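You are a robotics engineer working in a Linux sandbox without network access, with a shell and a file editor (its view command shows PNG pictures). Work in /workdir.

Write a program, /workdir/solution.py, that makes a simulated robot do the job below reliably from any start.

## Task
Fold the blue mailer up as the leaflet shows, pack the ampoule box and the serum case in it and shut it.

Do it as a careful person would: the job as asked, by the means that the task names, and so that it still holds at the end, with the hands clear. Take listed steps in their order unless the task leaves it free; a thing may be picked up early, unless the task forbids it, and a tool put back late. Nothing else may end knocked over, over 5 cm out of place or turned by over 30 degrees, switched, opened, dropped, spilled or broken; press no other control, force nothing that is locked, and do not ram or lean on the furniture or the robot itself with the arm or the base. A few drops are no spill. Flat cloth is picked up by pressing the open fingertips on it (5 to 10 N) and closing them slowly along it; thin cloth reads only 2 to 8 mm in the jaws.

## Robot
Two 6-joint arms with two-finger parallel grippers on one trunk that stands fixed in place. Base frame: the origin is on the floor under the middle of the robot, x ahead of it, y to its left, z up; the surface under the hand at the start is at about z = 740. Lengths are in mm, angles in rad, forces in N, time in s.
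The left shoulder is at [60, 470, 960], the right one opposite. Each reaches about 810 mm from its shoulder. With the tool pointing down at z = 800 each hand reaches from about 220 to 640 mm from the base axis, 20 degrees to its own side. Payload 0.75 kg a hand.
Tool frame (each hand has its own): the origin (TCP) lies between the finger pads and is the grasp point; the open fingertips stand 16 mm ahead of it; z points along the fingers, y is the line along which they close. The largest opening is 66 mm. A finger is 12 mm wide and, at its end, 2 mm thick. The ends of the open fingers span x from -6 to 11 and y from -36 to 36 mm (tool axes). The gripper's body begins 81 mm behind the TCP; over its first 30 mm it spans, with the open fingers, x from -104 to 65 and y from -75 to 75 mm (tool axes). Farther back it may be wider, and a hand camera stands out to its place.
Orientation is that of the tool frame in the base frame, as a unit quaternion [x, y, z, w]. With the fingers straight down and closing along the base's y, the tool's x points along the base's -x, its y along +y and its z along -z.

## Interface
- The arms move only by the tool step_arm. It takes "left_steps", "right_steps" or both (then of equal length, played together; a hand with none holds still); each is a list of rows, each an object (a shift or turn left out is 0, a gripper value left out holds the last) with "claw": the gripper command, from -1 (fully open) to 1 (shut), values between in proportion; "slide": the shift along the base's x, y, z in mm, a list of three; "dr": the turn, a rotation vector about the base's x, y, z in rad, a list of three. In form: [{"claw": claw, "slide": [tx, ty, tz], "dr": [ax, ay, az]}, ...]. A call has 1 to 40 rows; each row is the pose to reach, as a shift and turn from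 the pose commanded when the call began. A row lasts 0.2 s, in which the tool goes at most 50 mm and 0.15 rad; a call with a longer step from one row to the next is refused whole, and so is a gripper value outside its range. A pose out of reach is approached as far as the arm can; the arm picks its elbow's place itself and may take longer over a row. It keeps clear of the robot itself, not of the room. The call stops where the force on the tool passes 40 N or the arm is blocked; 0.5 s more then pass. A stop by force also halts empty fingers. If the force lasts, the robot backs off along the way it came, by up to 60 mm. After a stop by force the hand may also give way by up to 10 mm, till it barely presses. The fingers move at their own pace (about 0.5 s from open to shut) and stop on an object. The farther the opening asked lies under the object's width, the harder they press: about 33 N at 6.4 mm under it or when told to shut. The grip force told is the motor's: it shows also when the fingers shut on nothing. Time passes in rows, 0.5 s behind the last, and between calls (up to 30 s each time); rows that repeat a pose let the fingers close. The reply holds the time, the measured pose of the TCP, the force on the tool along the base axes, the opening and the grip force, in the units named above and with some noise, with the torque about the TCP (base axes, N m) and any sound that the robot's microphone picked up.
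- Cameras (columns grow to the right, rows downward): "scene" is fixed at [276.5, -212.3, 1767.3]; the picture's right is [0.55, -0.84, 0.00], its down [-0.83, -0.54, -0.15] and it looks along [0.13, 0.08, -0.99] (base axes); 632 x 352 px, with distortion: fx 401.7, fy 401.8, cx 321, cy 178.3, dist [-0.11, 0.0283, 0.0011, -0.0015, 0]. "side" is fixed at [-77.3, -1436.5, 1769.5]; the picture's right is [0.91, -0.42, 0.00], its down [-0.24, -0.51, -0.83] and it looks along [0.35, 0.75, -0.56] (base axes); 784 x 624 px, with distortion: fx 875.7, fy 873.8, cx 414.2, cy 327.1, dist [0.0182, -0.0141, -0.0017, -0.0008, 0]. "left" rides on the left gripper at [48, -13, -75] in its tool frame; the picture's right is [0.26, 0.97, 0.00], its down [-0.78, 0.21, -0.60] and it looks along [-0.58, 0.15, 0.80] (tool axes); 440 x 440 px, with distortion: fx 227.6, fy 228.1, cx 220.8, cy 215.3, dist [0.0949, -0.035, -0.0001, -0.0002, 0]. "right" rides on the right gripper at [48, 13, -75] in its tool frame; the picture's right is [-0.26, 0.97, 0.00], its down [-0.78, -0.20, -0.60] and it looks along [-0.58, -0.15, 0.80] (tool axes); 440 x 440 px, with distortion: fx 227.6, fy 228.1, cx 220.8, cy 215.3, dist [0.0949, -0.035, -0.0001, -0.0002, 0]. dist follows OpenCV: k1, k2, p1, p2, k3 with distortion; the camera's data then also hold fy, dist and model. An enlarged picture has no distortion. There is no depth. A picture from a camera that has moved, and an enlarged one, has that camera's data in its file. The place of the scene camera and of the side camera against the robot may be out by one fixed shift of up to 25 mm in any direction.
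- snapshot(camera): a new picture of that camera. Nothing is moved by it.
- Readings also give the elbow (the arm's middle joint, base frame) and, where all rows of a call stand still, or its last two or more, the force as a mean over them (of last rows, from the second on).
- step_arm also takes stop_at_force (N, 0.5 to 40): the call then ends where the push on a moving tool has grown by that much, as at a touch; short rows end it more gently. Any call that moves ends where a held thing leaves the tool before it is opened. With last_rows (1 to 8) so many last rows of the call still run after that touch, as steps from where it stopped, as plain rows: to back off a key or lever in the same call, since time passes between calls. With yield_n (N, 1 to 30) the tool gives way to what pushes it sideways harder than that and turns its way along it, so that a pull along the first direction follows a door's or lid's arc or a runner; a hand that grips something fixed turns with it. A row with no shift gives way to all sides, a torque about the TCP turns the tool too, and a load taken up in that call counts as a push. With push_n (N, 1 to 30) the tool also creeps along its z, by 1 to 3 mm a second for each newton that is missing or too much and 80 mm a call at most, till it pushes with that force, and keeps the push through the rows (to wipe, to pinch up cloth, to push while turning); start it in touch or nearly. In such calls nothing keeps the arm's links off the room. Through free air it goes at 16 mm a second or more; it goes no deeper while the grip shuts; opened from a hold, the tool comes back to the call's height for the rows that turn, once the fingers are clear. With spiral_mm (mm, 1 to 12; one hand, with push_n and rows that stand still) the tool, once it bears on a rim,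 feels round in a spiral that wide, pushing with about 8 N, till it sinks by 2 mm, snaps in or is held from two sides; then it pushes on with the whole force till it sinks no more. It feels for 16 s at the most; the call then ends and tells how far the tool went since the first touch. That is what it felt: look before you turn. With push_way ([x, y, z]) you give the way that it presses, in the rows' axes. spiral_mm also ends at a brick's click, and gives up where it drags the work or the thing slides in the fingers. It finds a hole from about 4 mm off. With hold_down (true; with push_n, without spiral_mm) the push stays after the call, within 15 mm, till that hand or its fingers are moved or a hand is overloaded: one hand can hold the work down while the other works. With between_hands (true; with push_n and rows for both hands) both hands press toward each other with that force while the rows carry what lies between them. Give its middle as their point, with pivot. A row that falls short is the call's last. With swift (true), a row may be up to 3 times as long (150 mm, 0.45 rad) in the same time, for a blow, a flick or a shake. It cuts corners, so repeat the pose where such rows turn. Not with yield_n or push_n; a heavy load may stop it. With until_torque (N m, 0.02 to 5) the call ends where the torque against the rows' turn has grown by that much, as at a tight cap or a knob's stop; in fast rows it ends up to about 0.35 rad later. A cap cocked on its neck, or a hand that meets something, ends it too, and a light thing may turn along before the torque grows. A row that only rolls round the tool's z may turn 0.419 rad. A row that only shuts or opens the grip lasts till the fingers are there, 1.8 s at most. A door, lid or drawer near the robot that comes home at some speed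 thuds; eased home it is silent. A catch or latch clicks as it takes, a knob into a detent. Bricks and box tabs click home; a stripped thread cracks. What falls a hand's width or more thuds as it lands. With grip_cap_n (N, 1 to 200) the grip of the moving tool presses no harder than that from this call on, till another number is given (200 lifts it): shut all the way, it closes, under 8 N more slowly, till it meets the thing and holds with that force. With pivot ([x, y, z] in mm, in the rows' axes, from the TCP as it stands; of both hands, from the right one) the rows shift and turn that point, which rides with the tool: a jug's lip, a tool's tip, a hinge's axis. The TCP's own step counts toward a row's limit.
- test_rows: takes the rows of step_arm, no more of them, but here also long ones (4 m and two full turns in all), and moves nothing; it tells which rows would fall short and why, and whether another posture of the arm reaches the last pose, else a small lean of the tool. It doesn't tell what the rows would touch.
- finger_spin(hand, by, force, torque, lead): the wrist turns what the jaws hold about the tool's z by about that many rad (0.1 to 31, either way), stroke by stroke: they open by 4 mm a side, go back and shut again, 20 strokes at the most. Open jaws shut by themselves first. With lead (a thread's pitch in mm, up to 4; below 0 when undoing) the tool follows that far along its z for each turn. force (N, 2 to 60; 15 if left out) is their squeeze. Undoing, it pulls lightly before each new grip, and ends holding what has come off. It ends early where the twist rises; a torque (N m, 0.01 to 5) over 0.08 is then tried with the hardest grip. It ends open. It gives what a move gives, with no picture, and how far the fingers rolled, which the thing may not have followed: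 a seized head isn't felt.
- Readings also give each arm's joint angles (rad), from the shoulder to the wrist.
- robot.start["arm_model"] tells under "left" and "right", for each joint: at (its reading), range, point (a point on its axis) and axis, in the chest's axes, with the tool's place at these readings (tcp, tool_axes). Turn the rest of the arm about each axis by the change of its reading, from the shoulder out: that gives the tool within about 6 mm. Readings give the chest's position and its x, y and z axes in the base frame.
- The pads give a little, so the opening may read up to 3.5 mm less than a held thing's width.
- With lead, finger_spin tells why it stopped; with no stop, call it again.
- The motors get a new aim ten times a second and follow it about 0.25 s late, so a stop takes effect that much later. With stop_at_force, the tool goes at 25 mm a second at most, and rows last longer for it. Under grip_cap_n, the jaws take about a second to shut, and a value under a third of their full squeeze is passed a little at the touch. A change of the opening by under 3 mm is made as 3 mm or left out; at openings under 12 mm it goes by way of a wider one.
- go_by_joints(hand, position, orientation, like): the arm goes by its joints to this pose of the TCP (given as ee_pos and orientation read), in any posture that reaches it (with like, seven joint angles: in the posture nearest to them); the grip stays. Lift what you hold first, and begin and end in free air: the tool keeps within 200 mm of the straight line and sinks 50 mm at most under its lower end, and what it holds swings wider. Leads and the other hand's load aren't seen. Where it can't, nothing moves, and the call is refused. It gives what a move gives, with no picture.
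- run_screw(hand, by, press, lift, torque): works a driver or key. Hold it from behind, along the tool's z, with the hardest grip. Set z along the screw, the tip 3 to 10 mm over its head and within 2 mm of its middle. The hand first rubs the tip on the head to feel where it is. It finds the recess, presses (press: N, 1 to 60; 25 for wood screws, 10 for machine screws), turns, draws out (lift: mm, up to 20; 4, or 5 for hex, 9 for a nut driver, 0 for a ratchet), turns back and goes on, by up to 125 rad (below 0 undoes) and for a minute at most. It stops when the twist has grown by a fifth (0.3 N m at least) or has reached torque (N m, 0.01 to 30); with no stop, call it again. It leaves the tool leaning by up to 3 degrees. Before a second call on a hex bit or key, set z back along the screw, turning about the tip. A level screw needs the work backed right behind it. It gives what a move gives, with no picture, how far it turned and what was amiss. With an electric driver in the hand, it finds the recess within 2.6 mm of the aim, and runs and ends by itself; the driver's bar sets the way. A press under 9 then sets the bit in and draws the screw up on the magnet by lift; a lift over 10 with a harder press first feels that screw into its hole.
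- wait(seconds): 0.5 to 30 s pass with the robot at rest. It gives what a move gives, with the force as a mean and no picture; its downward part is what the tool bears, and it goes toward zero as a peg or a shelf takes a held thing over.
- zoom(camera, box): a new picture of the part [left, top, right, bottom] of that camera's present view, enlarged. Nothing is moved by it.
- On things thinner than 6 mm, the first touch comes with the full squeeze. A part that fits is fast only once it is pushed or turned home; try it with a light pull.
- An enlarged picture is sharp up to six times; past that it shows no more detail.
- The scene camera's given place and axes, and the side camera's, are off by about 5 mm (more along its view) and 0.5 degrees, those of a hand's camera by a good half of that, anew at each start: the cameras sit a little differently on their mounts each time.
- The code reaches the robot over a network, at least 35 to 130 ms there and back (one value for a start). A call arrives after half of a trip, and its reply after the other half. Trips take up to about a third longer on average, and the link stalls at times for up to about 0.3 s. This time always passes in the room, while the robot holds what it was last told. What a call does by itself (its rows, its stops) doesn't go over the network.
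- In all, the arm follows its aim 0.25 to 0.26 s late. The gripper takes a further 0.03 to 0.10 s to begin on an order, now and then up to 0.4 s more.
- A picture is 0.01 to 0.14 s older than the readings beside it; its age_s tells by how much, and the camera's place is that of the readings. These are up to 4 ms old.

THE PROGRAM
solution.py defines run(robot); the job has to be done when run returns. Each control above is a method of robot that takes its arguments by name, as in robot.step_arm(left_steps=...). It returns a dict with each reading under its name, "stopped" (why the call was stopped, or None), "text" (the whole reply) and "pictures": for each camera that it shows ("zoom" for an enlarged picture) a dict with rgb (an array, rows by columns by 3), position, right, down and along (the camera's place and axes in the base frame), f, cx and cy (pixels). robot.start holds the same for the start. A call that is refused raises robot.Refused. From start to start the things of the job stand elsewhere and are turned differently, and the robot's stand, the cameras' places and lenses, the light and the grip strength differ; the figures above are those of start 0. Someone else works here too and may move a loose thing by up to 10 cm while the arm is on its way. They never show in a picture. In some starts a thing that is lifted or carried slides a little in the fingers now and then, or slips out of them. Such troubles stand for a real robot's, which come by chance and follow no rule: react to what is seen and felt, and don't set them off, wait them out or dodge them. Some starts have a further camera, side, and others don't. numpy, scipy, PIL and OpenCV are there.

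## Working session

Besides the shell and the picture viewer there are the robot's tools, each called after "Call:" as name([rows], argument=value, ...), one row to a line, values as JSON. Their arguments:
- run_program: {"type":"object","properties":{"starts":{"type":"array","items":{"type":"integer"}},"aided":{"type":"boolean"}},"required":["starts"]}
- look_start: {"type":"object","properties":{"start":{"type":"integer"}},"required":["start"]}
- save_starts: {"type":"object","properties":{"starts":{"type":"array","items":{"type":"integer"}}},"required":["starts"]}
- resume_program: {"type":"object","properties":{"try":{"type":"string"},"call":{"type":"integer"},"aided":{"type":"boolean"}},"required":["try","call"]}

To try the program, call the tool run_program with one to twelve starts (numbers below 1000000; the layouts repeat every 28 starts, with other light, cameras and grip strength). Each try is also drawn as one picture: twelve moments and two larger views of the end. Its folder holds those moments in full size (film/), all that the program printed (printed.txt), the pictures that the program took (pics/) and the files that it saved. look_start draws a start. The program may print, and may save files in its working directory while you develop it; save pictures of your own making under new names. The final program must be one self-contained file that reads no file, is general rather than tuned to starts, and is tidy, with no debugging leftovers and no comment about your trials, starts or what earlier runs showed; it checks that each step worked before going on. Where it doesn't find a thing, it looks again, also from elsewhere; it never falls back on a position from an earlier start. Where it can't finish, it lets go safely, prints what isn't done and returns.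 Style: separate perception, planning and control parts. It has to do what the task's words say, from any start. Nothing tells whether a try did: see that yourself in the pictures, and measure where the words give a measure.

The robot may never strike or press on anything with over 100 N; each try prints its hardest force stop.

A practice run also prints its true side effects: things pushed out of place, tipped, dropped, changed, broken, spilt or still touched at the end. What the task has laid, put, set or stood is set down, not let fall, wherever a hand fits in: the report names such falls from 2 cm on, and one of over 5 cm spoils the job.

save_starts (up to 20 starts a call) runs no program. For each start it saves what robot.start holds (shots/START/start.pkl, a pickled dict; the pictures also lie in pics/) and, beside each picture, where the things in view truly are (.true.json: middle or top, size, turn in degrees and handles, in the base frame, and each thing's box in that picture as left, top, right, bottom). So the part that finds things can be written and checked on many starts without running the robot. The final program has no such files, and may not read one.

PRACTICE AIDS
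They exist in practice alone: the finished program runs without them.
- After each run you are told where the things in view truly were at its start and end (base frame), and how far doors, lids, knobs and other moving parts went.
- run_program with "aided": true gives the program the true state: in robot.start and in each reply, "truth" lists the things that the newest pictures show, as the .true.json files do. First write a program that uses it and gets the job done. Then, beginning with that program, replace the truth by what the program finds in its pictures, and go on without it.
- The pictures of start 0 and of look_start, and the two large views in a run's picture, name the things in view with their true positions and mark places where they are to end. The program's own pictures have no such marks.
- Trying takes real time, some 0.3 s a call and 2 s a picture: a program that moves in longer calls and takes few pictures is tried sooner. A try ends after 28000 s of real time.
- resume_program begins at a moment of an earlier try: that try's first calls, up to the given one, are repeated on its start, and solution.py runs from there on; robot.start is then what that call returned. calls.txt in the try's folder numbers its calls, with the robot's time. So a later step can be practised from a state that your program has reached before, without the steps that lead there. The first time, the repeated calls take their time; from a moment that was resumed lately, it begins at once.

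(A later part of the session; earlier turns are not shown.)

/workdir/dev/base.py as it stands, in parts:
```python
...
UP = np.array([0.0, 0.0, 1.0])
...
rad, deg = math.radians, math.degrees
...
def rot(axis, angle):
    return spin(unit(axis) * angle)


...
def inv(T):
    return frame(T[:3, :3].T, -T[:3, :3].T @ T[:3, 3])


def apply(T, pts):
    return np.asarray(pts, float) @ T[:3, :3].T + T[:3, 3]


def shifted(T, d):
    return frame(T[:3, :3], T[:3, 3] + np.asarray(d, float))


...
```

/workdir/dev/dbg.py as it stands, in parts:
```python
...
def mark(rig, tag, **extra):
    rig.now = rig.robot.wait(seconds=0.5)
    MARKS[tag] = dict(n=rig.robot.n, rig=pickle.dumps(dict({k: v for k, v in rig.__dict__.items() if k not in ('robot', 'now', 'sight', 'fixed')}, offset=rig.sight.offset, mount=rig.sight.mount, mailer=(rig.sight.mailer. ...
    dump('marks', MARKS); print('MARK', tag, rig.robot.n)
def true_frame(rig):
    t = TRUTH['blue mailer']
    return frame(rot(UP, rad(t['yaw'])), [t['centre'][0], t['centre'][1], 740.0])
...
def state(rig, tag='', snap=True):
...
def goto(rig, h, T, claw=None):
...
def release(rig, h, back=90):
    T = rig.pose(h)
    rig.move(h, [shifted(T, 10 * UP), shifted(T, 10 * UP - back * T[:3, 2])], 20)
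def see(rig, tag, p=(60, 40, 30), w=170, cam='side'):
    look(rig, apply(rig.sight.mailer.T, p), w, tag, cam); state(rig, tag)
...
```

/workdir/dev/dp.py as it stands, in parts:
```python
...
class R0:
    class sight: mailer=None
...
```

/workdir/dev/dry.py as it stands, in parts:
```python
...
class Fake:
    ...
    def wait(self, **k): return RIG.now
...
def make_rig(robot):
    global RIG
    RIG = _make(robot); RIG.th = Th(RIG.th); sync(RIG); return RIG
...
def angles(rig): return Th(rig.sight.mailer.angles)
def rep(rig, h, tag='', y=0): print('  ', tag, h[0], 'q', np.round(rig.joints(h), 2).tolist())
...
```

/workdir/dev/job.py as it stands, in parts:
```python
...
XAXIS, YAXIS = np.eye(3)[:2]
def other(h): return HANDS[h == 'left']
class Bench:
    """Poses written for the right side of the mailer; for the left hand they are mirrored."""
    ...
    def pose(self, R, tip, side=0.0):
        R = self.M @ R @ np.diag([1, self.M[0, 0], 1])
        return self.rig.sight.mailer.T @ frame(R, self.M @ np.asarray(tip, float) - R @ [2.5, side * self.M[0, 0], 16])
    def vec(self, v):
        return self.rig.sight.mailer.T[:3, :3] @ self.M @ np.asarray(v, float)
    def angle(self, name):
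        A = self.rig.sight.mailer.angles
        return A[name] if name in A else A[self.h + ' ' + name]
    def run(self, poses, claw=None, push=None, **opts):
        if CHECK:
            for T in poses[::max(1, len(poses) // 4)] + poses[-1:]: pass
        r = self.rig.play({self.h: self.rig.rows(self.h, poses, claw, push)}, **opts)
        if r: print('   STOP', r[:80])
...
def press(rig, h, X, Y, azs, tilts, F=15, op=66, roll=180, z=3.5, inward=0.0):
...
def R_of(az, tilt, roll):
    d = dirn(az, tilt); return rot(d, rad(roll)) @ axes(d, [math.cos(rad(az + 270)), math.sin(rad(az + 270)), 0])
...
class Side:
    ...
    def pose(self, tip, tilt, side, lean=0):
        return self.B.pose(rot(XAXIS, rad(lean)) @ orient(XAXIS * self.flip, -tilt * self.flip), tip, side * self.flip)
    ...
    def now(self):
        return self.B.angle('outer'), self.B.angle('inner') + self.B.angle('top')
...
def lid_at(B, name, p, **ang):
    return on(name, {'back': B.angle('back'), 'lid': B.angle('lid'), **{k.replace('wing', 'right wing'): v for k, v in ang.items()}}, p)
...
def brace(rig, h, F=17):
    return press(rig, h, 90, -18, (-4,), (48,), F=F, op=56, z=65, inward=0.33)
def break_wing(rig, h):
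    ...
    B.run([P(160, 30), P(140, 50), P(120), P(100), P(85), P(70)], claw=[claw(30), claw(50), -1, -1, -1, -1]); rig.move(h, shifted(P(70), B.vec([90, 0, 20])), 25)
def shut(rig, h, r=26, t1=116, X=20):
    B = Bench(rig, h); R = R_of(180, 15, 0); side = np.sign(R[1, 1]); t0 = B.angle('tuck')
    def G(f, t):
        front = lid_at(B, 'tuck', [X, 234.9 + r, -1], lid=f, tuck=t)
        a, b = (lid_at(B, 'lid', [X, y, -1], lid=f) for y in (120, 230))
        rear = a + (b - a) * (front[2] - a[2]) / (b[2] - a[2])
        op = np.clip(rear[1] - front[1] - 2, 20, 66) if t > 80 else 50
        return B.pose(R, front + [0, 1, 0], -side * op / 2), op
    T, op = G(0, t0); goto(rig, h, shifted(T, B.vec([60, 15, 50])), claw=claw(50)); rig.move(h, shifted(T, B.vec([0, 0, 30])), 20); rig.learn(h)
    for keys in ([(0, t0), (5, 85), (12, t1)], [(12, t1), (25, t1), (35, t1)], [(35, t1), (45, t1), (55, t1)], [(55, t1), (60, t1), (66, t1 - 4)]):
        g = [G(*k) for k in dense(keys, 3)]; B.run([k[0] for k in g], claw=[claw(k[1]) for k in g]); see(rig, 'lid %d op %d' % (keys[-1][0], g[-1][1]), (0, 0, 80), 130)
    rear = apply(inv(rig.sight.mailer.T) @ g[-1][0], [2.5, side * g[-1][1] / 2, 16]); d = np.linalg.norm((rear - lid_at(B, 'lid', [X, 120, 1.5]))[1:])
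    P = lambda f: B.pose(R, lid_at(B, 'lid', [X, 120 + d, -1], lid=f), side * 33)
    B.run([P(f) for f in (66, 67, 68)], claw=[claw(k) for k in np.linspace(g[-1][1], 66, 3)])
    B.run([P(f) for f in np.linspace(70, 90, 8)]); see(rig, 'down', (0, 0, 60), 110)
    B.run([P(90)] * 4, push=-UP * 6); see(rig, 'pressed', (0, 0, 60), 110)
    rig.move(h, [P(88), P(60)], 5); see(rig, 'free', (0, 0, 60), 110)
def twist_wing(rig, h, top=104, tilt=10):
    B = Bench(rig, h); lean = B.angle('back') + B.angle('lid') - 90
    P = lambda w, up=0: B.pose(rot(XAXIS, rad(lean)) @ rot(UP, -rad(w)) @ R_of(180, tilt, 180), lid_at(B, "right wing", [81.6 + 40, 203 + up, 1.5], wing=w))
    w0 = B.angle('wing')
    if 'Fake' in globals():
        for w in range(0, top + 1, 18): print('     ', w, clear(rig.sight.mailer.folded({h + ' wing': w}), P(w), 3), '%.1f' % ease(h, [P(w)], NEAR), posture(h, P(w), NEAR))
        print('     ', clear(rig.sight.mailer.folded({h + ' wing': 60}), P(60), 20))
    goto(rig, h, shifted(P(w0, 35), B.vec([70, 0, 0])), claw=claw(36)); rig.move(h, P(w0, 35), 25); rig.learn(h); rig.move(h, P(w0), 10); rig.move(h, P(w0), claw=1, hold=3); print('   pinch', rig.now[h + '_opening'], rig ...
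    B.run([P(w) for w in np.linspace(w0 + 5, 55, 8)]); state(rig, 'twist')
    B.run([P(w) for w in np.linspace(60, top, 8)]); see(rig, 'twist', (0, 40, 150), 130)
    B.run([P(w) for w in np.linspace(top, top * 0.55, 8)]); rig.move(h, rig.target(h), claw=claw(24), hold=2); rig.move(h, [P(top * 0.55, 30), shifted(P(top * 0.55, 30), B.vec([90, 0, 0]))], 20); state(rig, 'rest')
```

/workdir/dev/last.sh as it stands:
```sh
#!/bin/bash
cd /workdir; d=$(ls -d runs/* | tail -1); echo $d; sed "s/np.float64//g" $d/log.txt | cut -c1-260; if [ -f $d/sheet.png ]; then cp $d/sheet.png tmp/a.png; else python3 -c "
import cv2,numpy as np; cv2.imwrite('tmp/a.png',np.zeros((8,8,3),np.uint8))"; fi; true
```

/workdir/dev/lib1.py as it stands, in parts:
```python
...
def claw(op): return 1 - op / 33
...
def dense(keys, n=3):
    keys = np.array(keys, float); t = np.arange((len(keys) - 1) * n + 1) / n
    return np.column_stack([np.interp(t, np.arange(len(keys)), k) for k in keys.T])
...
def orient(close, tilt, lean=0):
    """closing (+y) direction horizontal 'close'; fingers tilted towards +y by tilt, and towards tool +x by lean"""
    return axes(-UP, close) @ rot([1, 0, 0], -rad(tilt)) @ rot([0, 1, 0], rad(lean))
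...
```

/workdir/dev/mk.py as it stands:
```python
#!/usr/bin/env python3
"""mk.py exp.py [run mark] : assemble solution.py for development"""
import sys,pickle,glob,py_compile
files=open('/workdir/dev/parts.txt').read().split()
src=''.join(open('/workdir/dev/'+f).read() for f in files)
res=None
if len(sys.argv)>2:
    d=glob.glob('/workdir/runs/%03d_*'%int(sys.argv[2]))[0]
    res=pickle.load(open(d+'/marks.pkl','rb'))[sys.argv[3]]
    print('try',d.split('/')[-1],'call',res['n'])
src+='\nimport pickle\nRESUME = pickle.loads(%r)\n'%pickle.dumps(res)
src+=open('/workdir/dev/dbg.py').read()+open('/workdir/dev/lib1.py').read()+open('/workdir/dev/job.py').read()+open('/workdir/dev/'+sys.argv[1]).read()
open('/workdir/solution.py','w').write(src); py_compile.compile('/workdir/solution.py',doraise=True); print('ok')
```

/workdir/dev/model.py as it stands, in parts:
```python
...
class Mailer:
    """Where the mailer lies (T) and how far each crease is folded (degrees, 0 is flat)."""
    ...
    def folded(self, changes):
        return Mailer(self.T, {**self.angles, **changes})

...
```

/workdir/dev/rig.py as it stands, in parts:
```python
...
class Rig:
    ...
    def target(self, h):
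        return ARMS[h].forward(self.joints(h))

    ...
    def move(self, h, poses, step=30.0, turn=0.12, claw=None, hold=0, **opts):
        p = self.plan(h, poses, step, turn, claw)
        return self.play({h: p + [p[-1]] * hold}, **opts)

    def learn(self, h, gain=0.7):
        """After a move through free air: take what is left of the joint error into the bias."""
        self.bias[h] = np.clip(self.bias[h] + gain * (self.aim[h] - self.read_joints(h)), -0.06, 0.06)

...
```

```bash
cd /workdir; dev/last.sh | sed -E 's/ (LBE|RBE|LFE|RFE|LOW|ROW|LIW|RIW|LWT|RWT|FW)=[0-9]+//g'
```

```text
runs/053_start1
[] t=772 ([372.0, -54.0, 741.0], -90.0, 0) BW=89 RLW=13
   press right 90 -18 az -4 tilt 48 body:RW 12
[] t=782 ([372.0, -54.0, 741.0], -90.0, 0) BW=89 RLW=13
   r tip [ 84.2 -17.7  70.3] aim [ 90.  -28.4  52.4] F [ 2.4  5.  21.8] q 1.58 0.64 -2.36 op 56.8  
   pinch 2.0 23.2
[twist] t=792 ([372.0, -54.0, 742.0], -90.0, 0) LLW=55 RLW=13
[twist] t=794 ([372.0, -54.0, 742.0], -90.0, 0) LLW=104 RLW=13
[rest] t=800 ([372.0, -54.0, 741.0], -90.0, 0) BW=90 LLW=54 RLW=13
[] t=800 ([372.0, -54.0, 741.0], -90.0, 0) BW=90 LLW=54 RLW=13
MARK twisted 661
[wing] t=812 ([372.0, -54.0, 742.0], -90.0, 0) LLW=78 RLW=13
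[wing] t=814 ([372.0, -54.0, 741.0], -90.0, 0) LLW=132 L=-3 RLW=13
[squeezed] t=817 ([372.0, -53.0, 743.0], -90.0, 1) LLW=172 RLW=13
   grip 6.8 15.9
[left wing] t=817 ([372.0, -53.0, 743.0], -91.0, 1) LLW=172 RLW=13
[] t=821 ([372.0, -53.0, 741.0], -91.0, 0) BW=89 LLW=95 L=-2 RLW=13
   press left 90 -18 az -4 tilt 48 
[] t=830 ([371.0, -46.0, 742.0], -91.0, 0) BW=89 LLW=95 L=-1 RLW=13
   l tip [-76.9 -18.2  67.3] aim [-84.5 -28.6  46.4] F [ 3.8  4.5 13.7] q 1.53 0.52 -2.10 op 55.5  
   pinch 2.0 23.3
[tuck] t=844 ([371.0, -46.0, 742.0], -91.0, 0) BW=89 LLW=95 L=2 RLW=13 TF=48
[tuck] t=846 ([372.0, -45.0, 741.0], -90.0, 0) BW=89 LLW=95 L=2 RLW=-12 TF=108
[rest] t=852 ([371.0, -45.0, 741.0], -90.0, 0) BW=90 LLW=95 L=1 RLW=-2 TF=56
[] t=852 ([371.0, -45.0, 741.0], -90.0, 0) BW=90 LLW=95 L=1 RLW=-2 TF=56
[wing] t=864 ([371.0, -45.0, 742.0], -90.0, 1) LLW=95 L=7 RLW=61
[wing] t=866 ([371.0, -45.0, 742.0], -90.0, 0) LLW=95 L=-2 RLW=124 TF=56
[squeezed] t=868 ([371.0, -45.0, 744.0], -90.0, 1) LLW=95 RLW=172 TF=55
   grip 6.0 13.9
[right wing] t=868 ([371.0, -45.0, 744.0], -90.0, 1) LLW=95 RLW=172 TF=55
[] t=873 ([371.0, -45.0, 742.0], -90.0, 0) BW=90 LLW=95 RLW=94 TF=55
MARK wings 752
[lid 12 op 25] t=886 ([371.0, -45.0, 741.0], -90.0, 0) BW=91 LLW=95 L=12 RLW=94 TF=101
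[lid 35 op 31] t=889 ([371.0, -44.0, 741.0], -90.0, 0) BW=91 LLW=106 L=33 RLW=94 TF=102
[lid 55 op 45] t=892 ([372.0, -44.0, 741.0], -90.0, 0) LLW=116 L=56 RLW=94 TF=99
[lid 66 op 66] t=895 ([372.0, -44.0, 741.0], -90.0, 0) LLW=119 L=60 RLW=94 TF=98
[down] t=899 ([372.0, -44.0, 741.0], -90.0, 0) BW=90 LLW=119 L=61 RLW=94 TF=107
[pressed] t=901 ([372.0, -44.0, 741.0], -90.0, 0) BW=90 LLW=120 L=61 RLW=94 TF=107
[free] t=903 ([372.0, -44.0, 741.0], -90.0, 0) BW=90 LLW=118 L=59 RLW=94 TF=100
[clear] t=907 ([372.0, -44.0, 742.0], -90.0, 0) LLW=95 L=35 RLW=94 TF=62
[end] t=907 ([372.0, -44.0, 742.0], -90.0, 0) LLW=95 L=35 RLW=94 TF=62
```

View /workdir/tmp/a.png

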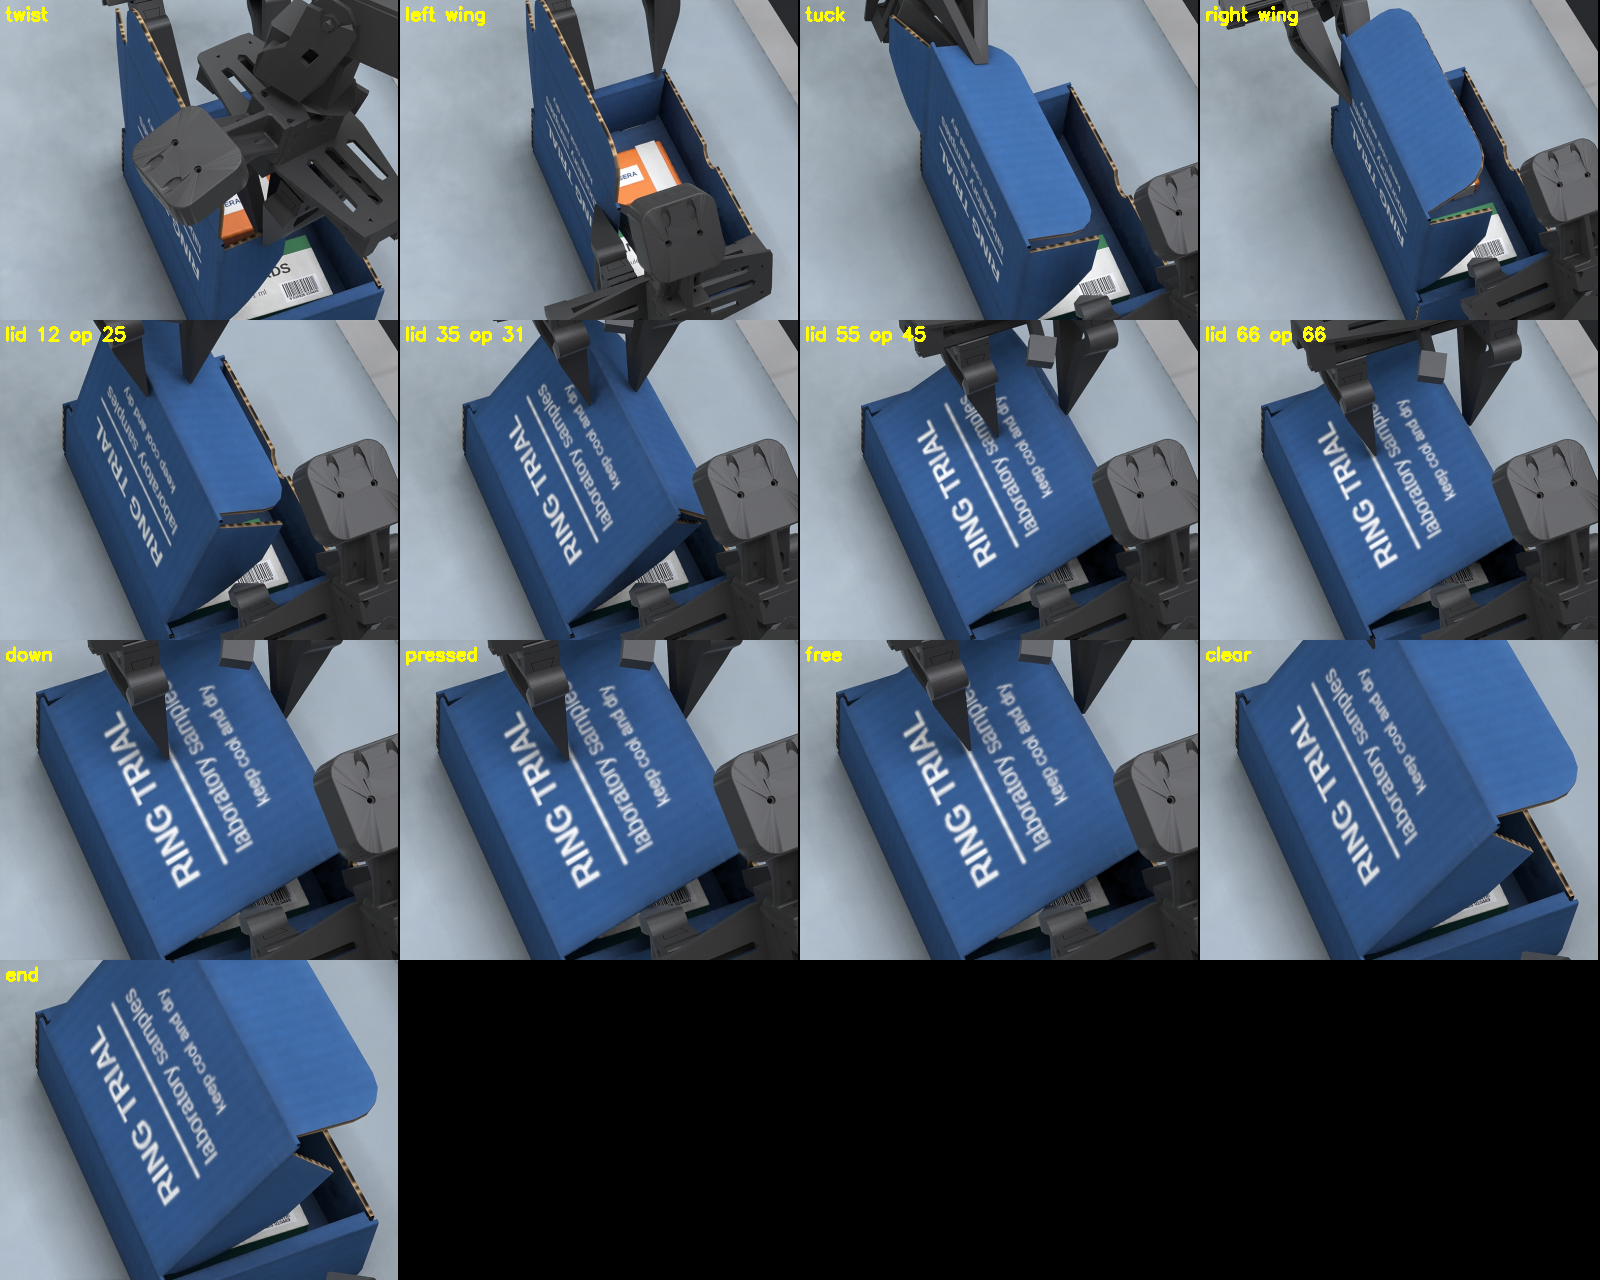

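```bash
cd /workdir/dev
python3 - <<'E'
s=open('job.py').read()
a=s.index('def shut('); b=s.index('def twist_wing')
s=s[:a]+'''def shut(rig, h, r=32, t1=122, X=20):
    B = Bench(rig, h); t0 = B.angle('tuck'); f0 = B.angle('lid'); side = np.sign(R_of(180, 15, 0)[1, 1])
    Rf = lambda f: rot(XAXIS, rad(np.interp(f, [0, 50], [0, 18]))) @ R_of(180, 12, 0)
    def G(f, t, wide=0):
        R = Rf(f); front = lid_at(B, 'tuck', [X, 234.9 + r, -1.5], lid=f, tuck=t)
        a, b = (lid_at(B, 'lid', [X, y, -1.5], lid=f) for y in (120, 230))
        op = np.linalg.solve(np.column_stack([R[1:, 1] * side, (a - b)[1:]]), (a - front)[1:])[0] if not wide else wide
        op = np.clip(op, 20, 66)
        return B.pose(R, front, -side * op / 2), op
    T, op = G(f0, t0, 56); goto(rig, h, shifted(T, B.vec([60, 15, 50])), claw=claw(56)); rig.move(h, shifted(T, B.vec([0, 0, 30])), 20); rig.learn(h)
    g = [G(f0, t, 56) for t in np.linspace(t0, 95, 5)]; B.run([k[0] for k in g])
    for keys in ([(f0 + 3, 100), (f0 + 12, 108), (35, 110)], [(35, 110), (45, 114), (53, t1)], [(53, t1), (58, t1), (63, t1)], [(63, t1), (68, t1 - 8)]):
        g = [G(*k) for k in dense(keys, 4)]; B.run([k[0] for k in g], claw=[claw(k[1]) for k in g]); see(rig, 'lid %d op %d %d' % (keys[-1][0], g[-1][1], rig.now[h + '_opening']), (0, 0, 80), 130); rep(rig, h)
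    rear = apply(inv(rig.sight.mailer.T) @ g[-1][0], [2.5, side * g[-1][1] / 2, 16]); d = np.linalg.norm((rear - lid_at(B, 'lid', [X, 120, 1.5]))[1:]); print('d', d)
    P = lambda f: B.pose(Rf(f), lid_at(B, 'lid', [X, 120 + d, -1.5], lid=f), side * 33)
    O = np.linspace(g[-1][1], 66, 3)
    B.run([B.pose(Rf(68), lid_at(B, 'lid', [X, 120 + d, -1.5], lid=68), side * o / 2) for o in O], claw=[claw(o) for o in O])
    B.run([P(f) for f in np.linspace(70, 90, 8)]); see(rig, 'down', (0, 0, 60), 110)
    B.run([P(90)] * 4, push=-UP * 8); see(rig, 'pressed', (0, 0, 60), 110)
    rig.move(h, [P(88), P(60)], 5); see(rig, 'free', (0, 0, 60), 110)
'''+s[b:]
s=s.replace("return press(rig, h, 90, -18, (-4,), (48,), F=F, op=56, z=65, inward=0.33)","return press(rig, h, 91, -18, (-4,), (48,), F=F, op=56, z=65)")
open('job.py','w').write(s)
E
cat > e36.py <<'E'
def retrue(rig, **fake):
    if 'Fake' in globals(): rig.sight.mailer = rig.sight.mailer.folded({k.replace('_', ' '): v for k, v in fake.items()})
    else: state(rig); rig.sight.mailer = Mailer(true_frame(rig), {**rig.sight.mailer.angles, **angles(rig)})
def main(robot):
    rig = make_rig(robot); release(rig, 'left'); retrue(rig)
    brace(rig, 'left'); retrue(rig); rep(rig, 'left')
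    shut(rig, 'right')
    rig.move('right', shifted(rig.target('right'), UP * 100)); release(rig, 'left'); see(rig, 'clear', (0, 0, 60), 110); rig.robot.wait(seconds=20); see(rig, 'end', (0, 0, 60), 110)
E
python3 mk.py e36.py 53 wings; python3 dry.py 2>&1 | grep -v ' q ' | awk '!s[$0]++'
```

```text
try 053_start1 call 752
ok
   press left 91 -18 az -4 tilt 48 
d 64.11275083269939
```

Call:
resume_program(try="053_start1", call=752, aided=true)

```text
start 1: the program ran to its end; ended at 940 s after 73 calls; force stops 0; side effects: none; picture: runs/054_start1/film.png
truly, at the start (base frame, mm): blue mailer middle [380.0, -159.0, 741.0], turned -94.0 degrees; ampoule box middle [359.0, 198.0, 749.0], turned 43.0 degrees; blue mailer inside top [384.0, -160.0, 743.0], turned -94.0 degrees; serum case middle [412.0, -496.0, 749.0], turned 93.0 degrees; blue mailer left inner wall middle [392.0, 31.0, 741.0], turned to 0.0 degrees (shut 90.0, open 0.0); blue mailer left wall top middle [390.0, -2.0, 741.0], turned to 0.0 degrees (shut 90.0, open 0.0); blue mailer left outer wall middle [388.0, -36.0, 741.0], turned to -0.0 degrees (shut 90.0, open 0.0); blue mailer left front ear middle [299.0, -38.0, 741.0], turned to -0.0 degrees (shut 90.0, open 0.0); blue mailer right inner wall middle [367.0, -350.0, 741.0], turned to 0.0 degrees (shut 90.0, open 0.0); blue mailer right wall top middle [369.0, -317.0, 741.0], turned to 0.0 degrees (shut 90.0, open 0.0); blue mailer left back ear middle [475.0, -49.0, 741.0], turned to 0.0 degrees (shut 90.0, open 0.0); blue mailer right outer wall middle [372.0, -283.0, 741.0], turned to -0.0 degrees (shut 90.0, open 0.0); blue mailer right back ear middle [460.0, -281.0, 741.0], turned to 0.0 degrees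 (shut 90.0, open 0.0); blue mailer right front ear middle [284.0, -269.0, 741.0], turned to -0.0 degrees (shut 90.0, open 0.0); blue mailer front wall middle [291.0, -154.0, 741.0], turned to 0.0 degrees (shut 90.0, open 0.0); blue mailer back wall middle [469.0, -165.0, 741.0], turned to -0.0 degrees (shut 90.0, open 0.0)
truly, at the end (base frame, mm): blue mailer middle [370.0, -43.0, 742.0], turned -90.0 degrees; ampoule box middle [376.0, -6.0, 752.0], turned 177.0 degrees; blue mailer left wall top middle [371.0, 47.0, 802.0], turned to 95.0 degrees (shut 90.0, open 0.0); blue mailer left lid wing middle [367.0, 37.0, 794.0], turned to 95.0 degrees (shut 90.0, open 0.0); blue mailer lid middle [373.0, -43.0, 815.0], turned to 76.4 degrees (shut 90.0, open 0.0); blue mailer left front ear middle [338.0, 48.0, 771.0], turned to 89.5 degrees (shut 90.0, open 0.0); blue mailer left outer wall middle [371.0, 51.0, 772.0], turned to 89.6 degrees (shut 90.0, open 0.0); blue mailer left inner wall middle [371.0, 44.0, 772.0], turned to 84.3 degrees (shut 90.0, open 0.0); blue mailer tuck flap middle [315.0, -42.0, 801.0], turned to 99.8 degrees (shut 90.0, open 0.0); blue mailer right wall top middle [370.0, -133.0, 803.0], turned to 87.9 degrees (shut 90.0, open 0.0); blue mailer right lid wing middle [366.0, -123.0, 794.0], turned to 93.9 degrees (shut 90.0, open 0.0); blue mailer front wall middle [311.0, -42.0, 772.0], turned to 89.3 degrees (shut 90.0, open 0.0); blue mailer right inner wall middle [370.0, -129.0, 773.0], turned to 91.4 degrees (shut 90.0, open 0.0); blue mailer right outer wall middle [370.0, -136.0, 772.0], turned to 89.5 degrees (shut 90.0, open 0.0); blue mailer back wall middle [429.0, -43.0, 772.0], turned to 90.7 degrees (shut 90.0, open 0.0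); scrap tray middle [360.0, 410.0, 755.0], turned -90.0 degrees
truly, parts that move: blue mailer left inner wall turns from 90 (shut) to 0 (open) degrees: 0 at the start, 0 to 96.9 on the way, 84.3 at the end; blue mailer left wall top turns from 90 (shut) to 0 (open) degrees: 0 at the start, 0 to 95 on the way, 95 at the end; blue mailer left outer wall turns from 90 (shut) to 0 (open) degrees: -0 at the start, -0 to 90.4 on the way, 89.6 at the end; blue mailer left front ear turns from 90 (shut) to 0 (open) degrees: -0 at the start, -0 to 89.5 on the way, 89.5 at the end; blue mailer right inner wall turns from 90 (shut) to 0 (open) degrees: 0 at the start, 0 to 98.1 on the way, 91.4 at the end; blue mailer right wall top turns from 90 (shut) to 0 (open) degrees: 0 at the start, 0 to 89.5 on the way, 87.9 at the end; blue mailer left back ear turns from 90 (shut) to 0 (open) degrees: 0 at the start, 0 to 89.5 on the way, 89.5 at the end; blue mailer right outer wall turns from 90 (shut) to 0 (open) degrees: -0 at the start, -0 to 90.5 on the way, 89.5 at the end
```

```bash
cd /workdir; dev/last.sh | sed -E 's/ (LBE|RBE|LFE|RFE|LOW|ROW|LIW|RIW|LWT|RWT|FW)=[0-9]+//g'
```

```text
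runs/054_start1
[] t=876 ([371.0, -44.0, 742.0], -90.0, 0) BW=90 LLW=95 RLW=94 TF=55
   press left 91 -18 az -4 tilt 48 
[] t=882 ([371.0, -44.0, 742.0], -90.0, 0) BW=90 LLW=95 RLW=94 TF=55
   l tip [-85.6 -18.3  67. ] aim [-99.  -24.9  43.7] F [ 5.5  5.3 17.5] q 1.57 0.51 -2.14 op 55.5  
[lid 35 op 36 38] t=897 ([370.0, -43.0, 741.0], -90.0, 0) BW=91 LLW=95 L=36 RLW=94 TF=100
   r tip [ 18.3 -11.2 140.6] aim [ 20.  -10.6 135.6] F [-7.2  4.2  3.8] q -0.07 0.82 2.54 op 38.0  
[lid 53 op 38 38] t=900 ([370.0, -43.0, 741.0], -90.0, 0) LLW=97 L=52 RLW=94 TF=114
   r tip [ 17.2 -21.7 109.1] aim [ 20.  -20.7 105.4] F [-1.2 -0.9  7.6] q -0.24 0.65 2.72 op 38.8  
[lid 63 op 45 45] t=902 ([370.0, -43.0, 741.0], -90.0, 0) BW=91 LLW=100 L=60 RLW=94 TF=112
   r tip [ 16.7 -24.3  94. ] aim [ 20.  -22.7  88.8] F [-0.9 -1.6  8.6] q -0.26 0.61 2.74 op 45.5  
[lid 68 op 52 51] t=905 ([370.0, -43.0, 741.0], -90.0, 0) BW=91 LLW=104 L=66 RLW=94 TF=109
   r tip [ 16.7 -25.2  84.7] aim [ 20.  -25.   80.8] F [-1.6  0.1  8.1] q -0.27 0.58 2.76 op 51.5  
d 64.2565998858341
[down] t=909 ([370.0, -43.0, 741.0], -90.0, 0) BW=91 LLW=128 L=81 RLW=94 TF=97
[pressed] t=911 ([370.0, -43.0, 741.0], -90.0, 0) BW=91 LLW=129 L=81 RLW=94 TF=97
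[free] t=914 ([370.0, -43.0, 741.0], -90.0, 0) BW=91 LLW=129 L=81 RLW=94 TF=97
[clear] t=918 ([370.0, -43.0, 742.0], -90.0, 0) BW=91 LLW=95 L=76 RLW=94 TF=100
[end] t=918 ([370.0, -43.0, 742.0], -90.0, 0) BW=91 LLW=95 L=76 RLW=94 TF=100
```

View /workdir/tmp/a.png

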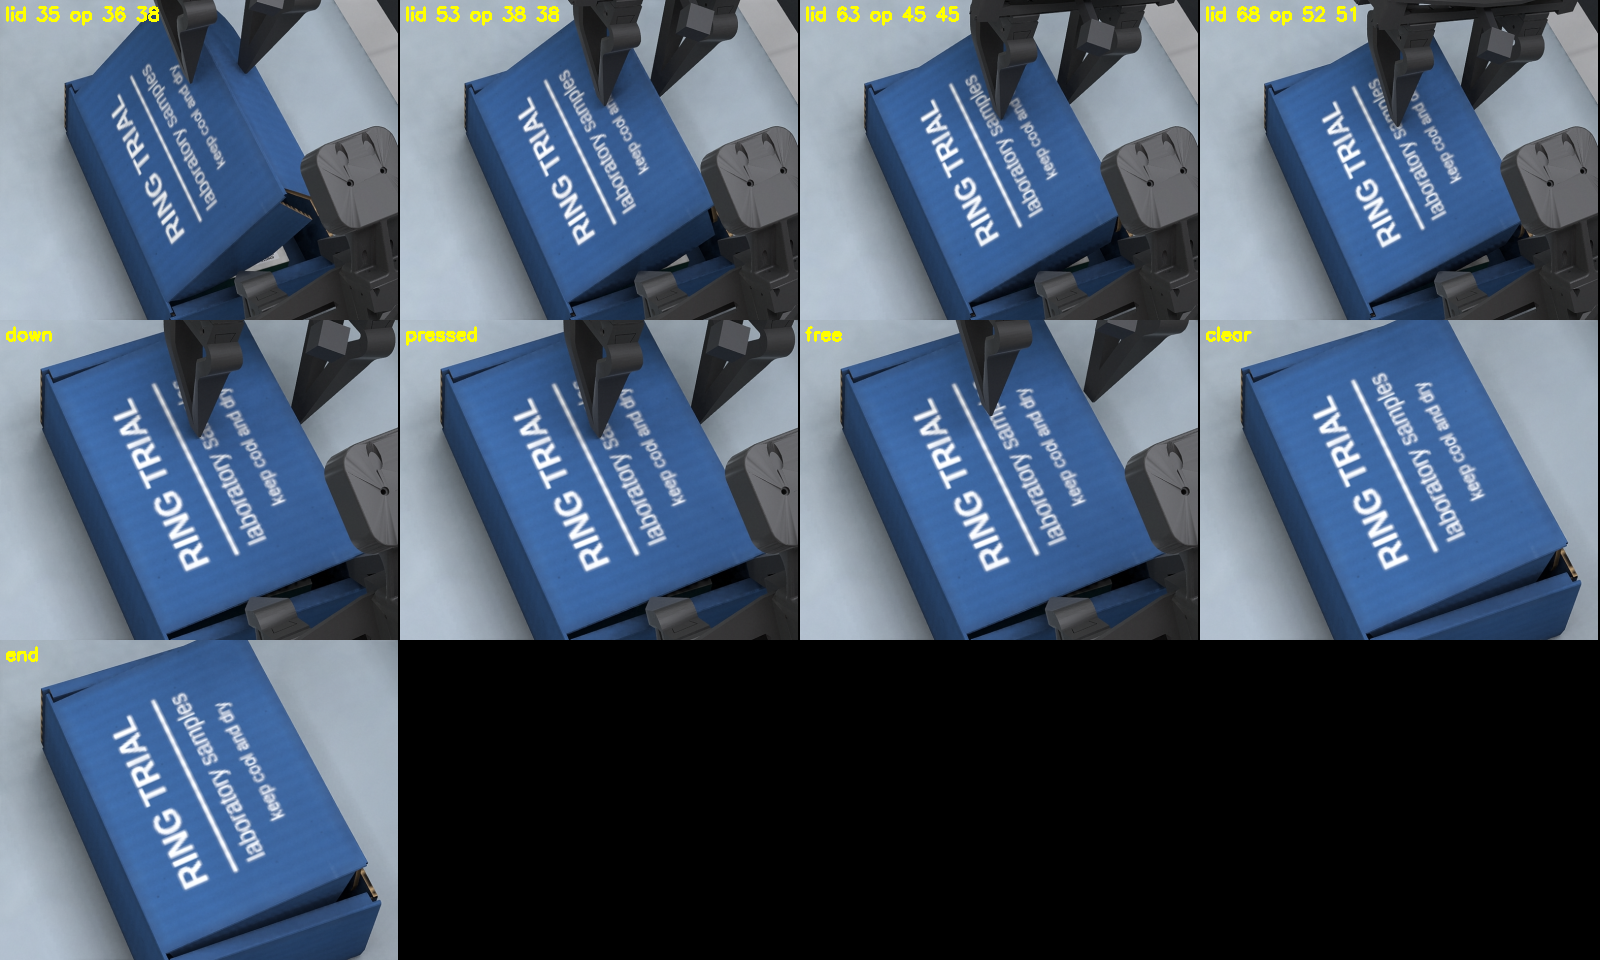

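```bash
cd /workdir/dev; python3 - <<'E'
s=open('job.py').read()
s=s.replace("""(0, 0, 80), 130); rep(rig, h)
    rear""","""(0, 0, 80), 130); rep(rig, h)
        if keys[-1][0] == 35: release(rig, other(h))
    rear""")
s+='''def press_lid(rig, h, F, T, X=0, Y=-42):
    s = Side(rig, h); P = lambda z: s.B.pose(rot(XAXIS, rad(10)) @ orient(XAXIS, 0), [X, Y, z])
    goto(rig, h, P(120), claw=claw(50)); rig.move(h, P(100), 20); rig.learn(h); rig.move(h, P(68), 6)
    s.B.run([P(66), P(64), P(64), P(64)], push=np.outer([0.2, .5, 1, 1], -UP * F)); rep(rig, h); state(rig, 'pressed %d' % F)
    if T: rig.robot.wait(seconds=T)
    rig.move(h, [P(66), P(100)], 5); see(rig, 'free', (0, 0, 60), 110); rig.robot.wait(seconds=10); state(rig, 'later')
'''
open('job.py','w').write(s)
E
cat > e36.py <<'E'
def retrue(rig, **fake):
    if 'Fake' in globals(): rig.sight.mailer = rig.sight.mailer.folded({k.replace('_', ' '): v for k, v in fake.items()})
    else: state(rig); rig.sight.mailer = Mailer(true_frame(rig), {**rig.sight.mailer.angles, **angles(rig)})
def main(robot):
    rig = make_rig(robot); release(rig, 'left'); retrue(rig)
    brace(rig, 'left'); retrue(rig); rep(rig, 'left')
    shut(rig, 'right')
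    rig.move('right', shifted(rig.target('right'), UP * 60)); see(rig, 'clear', (0, 0, 60), 110); retrue(rig); mark(rig, 'shut')
    press_lid(rig, 'right', 10, 0); press_lid(rig, 'right', 22, 0); press_lid(rig, 'right', 22, 30)
E
python3 mk.py e36.py 53 wings; python3 dry.py 2>&1 | grep -v ' q ' | awk '!s[$0]++'
```

```text
try 053_start1 call 752
ok
   press left 91 -18 az -4 tilt 48 
d 64.11275083269939
   !! ['right'] line [1183, 1171, 743] ['box 2.68']
   !! ['right'] line [1183, 1171, 743] ['box 9.62']
```

Call:
resume_program(try="053_start1", call=752, aided=true)

```text
start 1: the program ran to its end; ended at 1020 s after 130 calls; force stops 0; side effects: none; picture: runs/055_start1/film.png
truly, at the start (base frame, mm): blue mailer middle [380.0, -159.0, 741.0], turned -94.0 degrees; ampoule box middle [359.0, 198.0, 749.0], turned 43.0 degrees; blue mailer inside top [384.0, -160.0, 743.0], turned -94.0 degrees; serum case middle [412.0, -496.0, 749.0], turned 93.0 degrees; blue mailer left inner wall middle [392.0, 31.0, 741.0], turned to 0.0 degrees (shut 90.0, open 0.0); blue mailer left wall top middle [390.0, -2.0, 741.0], turned to 0.0 degrees (shut 90.0, open 0.0); blue mailer left outer wall middle [388.0, -36.0, 741.0], turned to -0.0 degrees (shut 90.0, open 0.0); blue mailer left front ear middle [299.0, -38.0, 741.0], turned to -0.0 degrees (shut 90.0, open 0.0); blue mailer right inner wall middle [367.0, -350.0, 741.0], turned to 0.0 degrees (shut 90.0, open 0.0); blue mailer right wall top middle [369.0, -317.0, 741.0], turned to 0.0 degrees (shut 90.0, open 0.0); blue mailer left back ear middle [475.0, -49.0, 741.0], turned to 0.0 degrees (shut 90.0, open 0.0); blue mailer right outer wall middle [372.0, -283.0, 741.0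], turned to -0.0 degrees (shut 90.0, open 0.0); blue mailer right back ear middle [460.0, -281.0, 741.0], turned to 0.0 degrees (shut 90.0, open 0.0); blue mailer right front ear middle [284.0, -269.0, 741.0], turned to -0.0 degrees (shut 90.0, open 0.0); blue mailer front wall middle [291.0, -154.0, 741.0], turned to 0.0 degrees (shut 90.0, open 0.0); blue mailer back wall middle [469.0, -165.0, 741.0], turned to -0.0 degrees (shut 90.0, open 0.0)
truly, at the end (base frame, mm): blue mailer middle [444.0, -33.0, 741.0], turned -90.0 degrees; ampoule box middle [449.0, 8.0, 752.0], turned 177.0 degrees; blue mailer inside top [448.0, -33.0, 743.0], turned -90.0 degrees; serum case middle [446.0, -71.0, 752.0], turned 180.0 degrees; blue mailer tuck flap middle [385.0, -33.0, 862.0], turned to 55.8 degrees (shut 90.0, open 0.0); blue mailer front wall middle [386.0, -33.0, 772.0], turned to 90.7 degrees (shut 90.0, open 0.0); blue mailer lid middle [456.0, -33.0, 837.0], turned to 52.2 degrees (shut 90.0, open 0.0); blue mailer right lid wing middle [441.0, -114.0, 819.0], turned to 93.6 degrees (shut 90.0, open 0.0); blue mailer left lid wing middle [442.0, 47.0, 819.0], turned to 94.7 degrees (shut 90.0, open 0.0); blue mailer right wall top middle [444.0, -123.0, 803.0], turned to 87.9 degrees (shut 90.0, open 0.0); blue mailer left front ear middle [412.0, 57.0, 770.0], turned to 89.5 degrees (shut 90.0, open 0.0); blue mailer left wall top middle [444.0, 57.0, 802.0], turned to 94.6 degrees (shut 90.0, open 0.0); blue mailer right inner wall middle [444.0, -120.0, 773.0], turned to 91.4 degrees (shut 90.0, open 0.0); blue mailer right outer wall middle [444.0, -127.0, 772.0], turned to 89.6 degrees (shut 90.0, open 0.0); blue mailer left inner wall middle [444.0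, 53.0, 772.0], turned to 84.7 degrees (shut 90.0, open 0.0); blue mailer left outer wall middle [444.0, 60.0, 772.0], turned to 89.6 degrees (shut 90.0, open 0.0)
truly, parts that move: blue mailer left inner wall turns from 90 (shut) to 0 (open) degrees: 0 at the start, 0 to 84.8 on the way, 84.7 at the end; blue mailer left wall top turns from 90 (shut) to 0 (open) degrees: 0 at the start, 0 to 94.9 on the way, 94.6 at the end; blue mailer left outer wall turns from 90 (shut) to 0 (open) degrees: -0 at the start, -0 to 89.6 on the way, 89.6 at the end; blue mailer left front ear turns from 90 (shut) to 0 (open) degrees: -0 at the start, -0 to 89.5 on the way, 89.5 at the end; blue mailer right inner wall turns from 90 (shut) to 0 (open) degrees: 0 at the start, 0 to 91.4 on the way, 91.4 at the end; blue mailer right wall top turns from 90 (shut) to 0 (open) degrees: 0 at the start, 0 to 88 on the way, 87.9 at the end; blue mailer left back ear turns from 90 (shut) to 0 (open) degrees: 0 at the start, 0 to 89.5 on the way, 89.5 at the end; blue mailer right outer wall turns from 90 (shut) to 0 (open) degrees: -0 at the start, -0 to 89.6 on the way, 89.6 at the end
```

```bash
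cd /workdir; dev/last.sh | sed -E 's/ (LBE|RBE|LFE|RFE|LOW|ROW|LIW|RIW|LWT|RWT|FW)=[0-9]+//g'
```

```text
runs/055_start1
[] t=876 ([370.0, -43.0, 742.0], -90.0, 0) LLW=95 RLW=94 TF=55
   press left 91 -18 az -4 tilt 48 
[] t=882 ([370.0, -43.0, 744.0], -90.0, 1) BW=90 LLW=95 RLW=94 TF=55
   l tip [-86.5 -18.9  67.3] aim [-99.  -24.9  43.8] F [ 4.4  3.2 16.7] q 1.57 0.51 -2.15 op 55.8  
[lid 35 op 36 38] t=897 ([369.0, -42.0, 741.0], -91.0, 0) BW=91 LLW=95 L=37 RLW=94 TF=99
   r tip [ 18.5 -11.9 140.8] aim [ 20.  -10.6 135.6] F [-7.2  4.3  3.5] q -0.08 0.82 2.55 op 38.0  
[lid 53 op 38 38] t=902 ([387.0, -41.0, 741.0], -88.0, 0) BW=91 LLW=95 L=58 RLW=94 TF=81
   r tip [ 17.9 -21.5 108.7] aim [ 20.  -20.7 105.4] F [-2.3 -0.6  6.2] q -0.24 0.65 2.72 op 38.5  
[lid 63 op 45 45] t=905 ([392.0, -40.0, 741.0], -88.0, 0) BW=91 LLW=95 L=68 RLW=94 TF=69
   r tip [ 17.3 -23.7  92.1] aim [ 20.  -22.7  88.8] F [-2.1  0.6  6.4] q -0.26 0.61 2.75 op 45.2  
[lid 68 op 52 52] t=908 ([393.0, -40.0, 741.0], -88.0, 0) BW=91 LLW=95 L=72 RLW=94 TF=64
   r tip [ 17.4 -25.5  84.3] aim [ 20.  -25.   80.8] F [-2.2  1.   5. ] q -0.27 0.59 2.76 op 52.8  
d 64.2565998858341
[down] t=911 ([391.0, -41.0, 741.0], -88.0, 0) BW=91 LLW=95 L=86 RLW=94 TF=47
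[pressed] t=913 ([390.0, -42.0, 741.0], -88.0, 0) BW=91 LLW=95 L=86 RLW=94 TF=41
[free] t=916 ([391.0, -41.0, 741.0], -88.0, 0) BW=91 LLW=95 L=70 RLW=94 TF=58
[clear] t=918 ([391.0, -41.0, 741.0], -88.0, 0) LLW=95 L=52 RLW=94 TF=56
[] t=918 ([391.0, -41.0, 741.0], -88.0, 0) LLW=95 L=52 RLW=94 TF=56
MARK shut 824
   r tip [ -1.5 -42.5  67.6] aim [  5.7 -46.7  50.7] F [-3.1  1.2 18.1] q -0.17 0.98 -2.04 op 49.5  
[pressed 10] t=933 ([409.0, -37.0, 741.0], -88.0, 0) BW=91 LLW=95 L=87 RLW=94 TF=40
[free] t=936 ([411.0, -37.0, 741.0], -88.0, 0) BW=91 LLW=95 L=70 RLW=94 TF=45
[later] t=936 ([411.0, -37.0, 741.0], -88.0, 0) BW=91 LLW=95 L=68 RLW=94 TF=45
   r tip [ 11.5 -53.8  32.9] aim [ 12.9 -52.6  35.1] F [-0.3 -0.8  2.9] q -0.17 0.99 -2.04 op 49.5  
[pressed 22] t=953 ([433.0, -38.0, 741.0], -89.0, 0) BW=91 LLW=95 L=78 RLW=94 TF=62
[free] t=957 ([444.0, -33.0, 741.0], -90.0, 0) BW=91 LLW=95 L=53 RLW=94 TF=56
[later] t=957 ([444.0, -33.0, 741.0], -90.0, 0) LLW=95 L=53 RLW=94 TF=56
   r tip [ 11.7 -52.9  35.1] aim [ 12.9 -52.6  35.1] F [-1.5  0.7  2.5] q -0.17 0.99 -2.04 op 49.5  
[pressed 22] t=974 ([444.0, -33.0, 741.0], -90.0, 0) LLW=95 L=53 RLW=94 TF=56
[free] t=1008 ([444.0, -33.0, 741.0], -90.0, 0) LLW=95 L=52 RLW=94 TF=56
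[later] t=1008 ([444.0, -33.0, 741.0], -90.0, 0) LLW=95 L=52 RLW=94 TF=56
```

View /workdir/tmp/a.png

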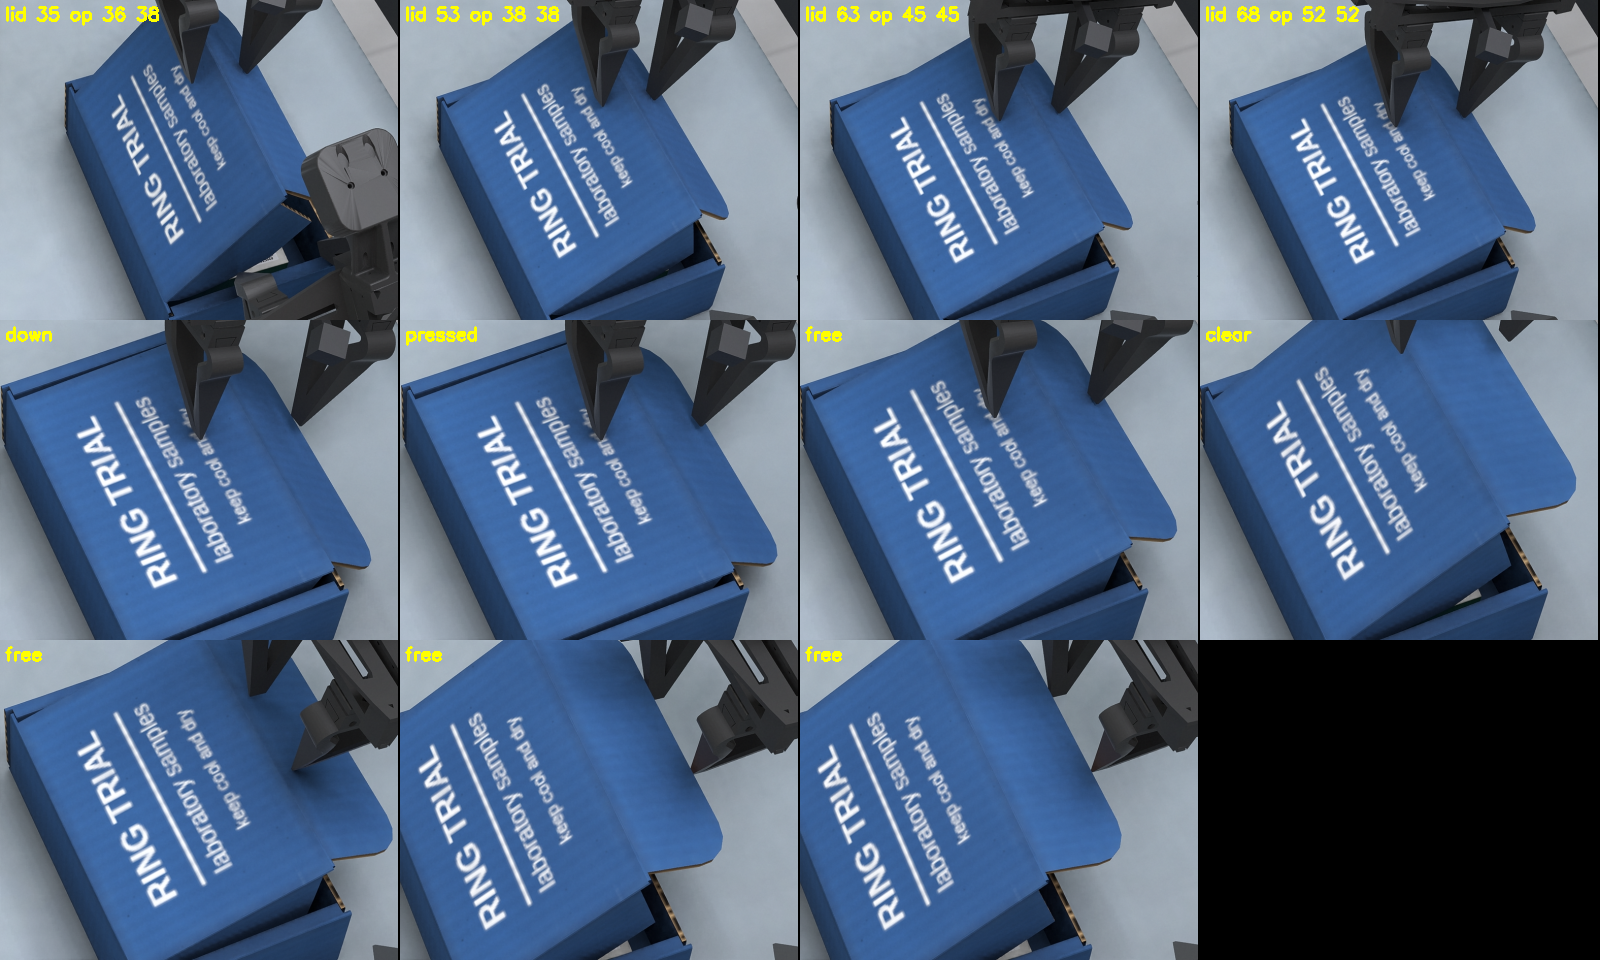

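```bash
cd /workdir/dev; sed -i 's/if keys\[-1\]\[0\] == 35: release/if keys[-1][0] == 68: release/' job.py; python3 mk.py e36.py 53 wings; python3 dry.py 2>&1 | grep -v ' q ' | awk '!s[$0]++'
```

```text
try 053_start1 call 752
ok
   press left 91 -18 az -4 tilt 48 
d 64.11275083269939
   !! ['right'] line [1183, 1171, 743] ['box 2.68']
   !! ['right'] line [1183, 1171, 743] ['box 9.62']
```

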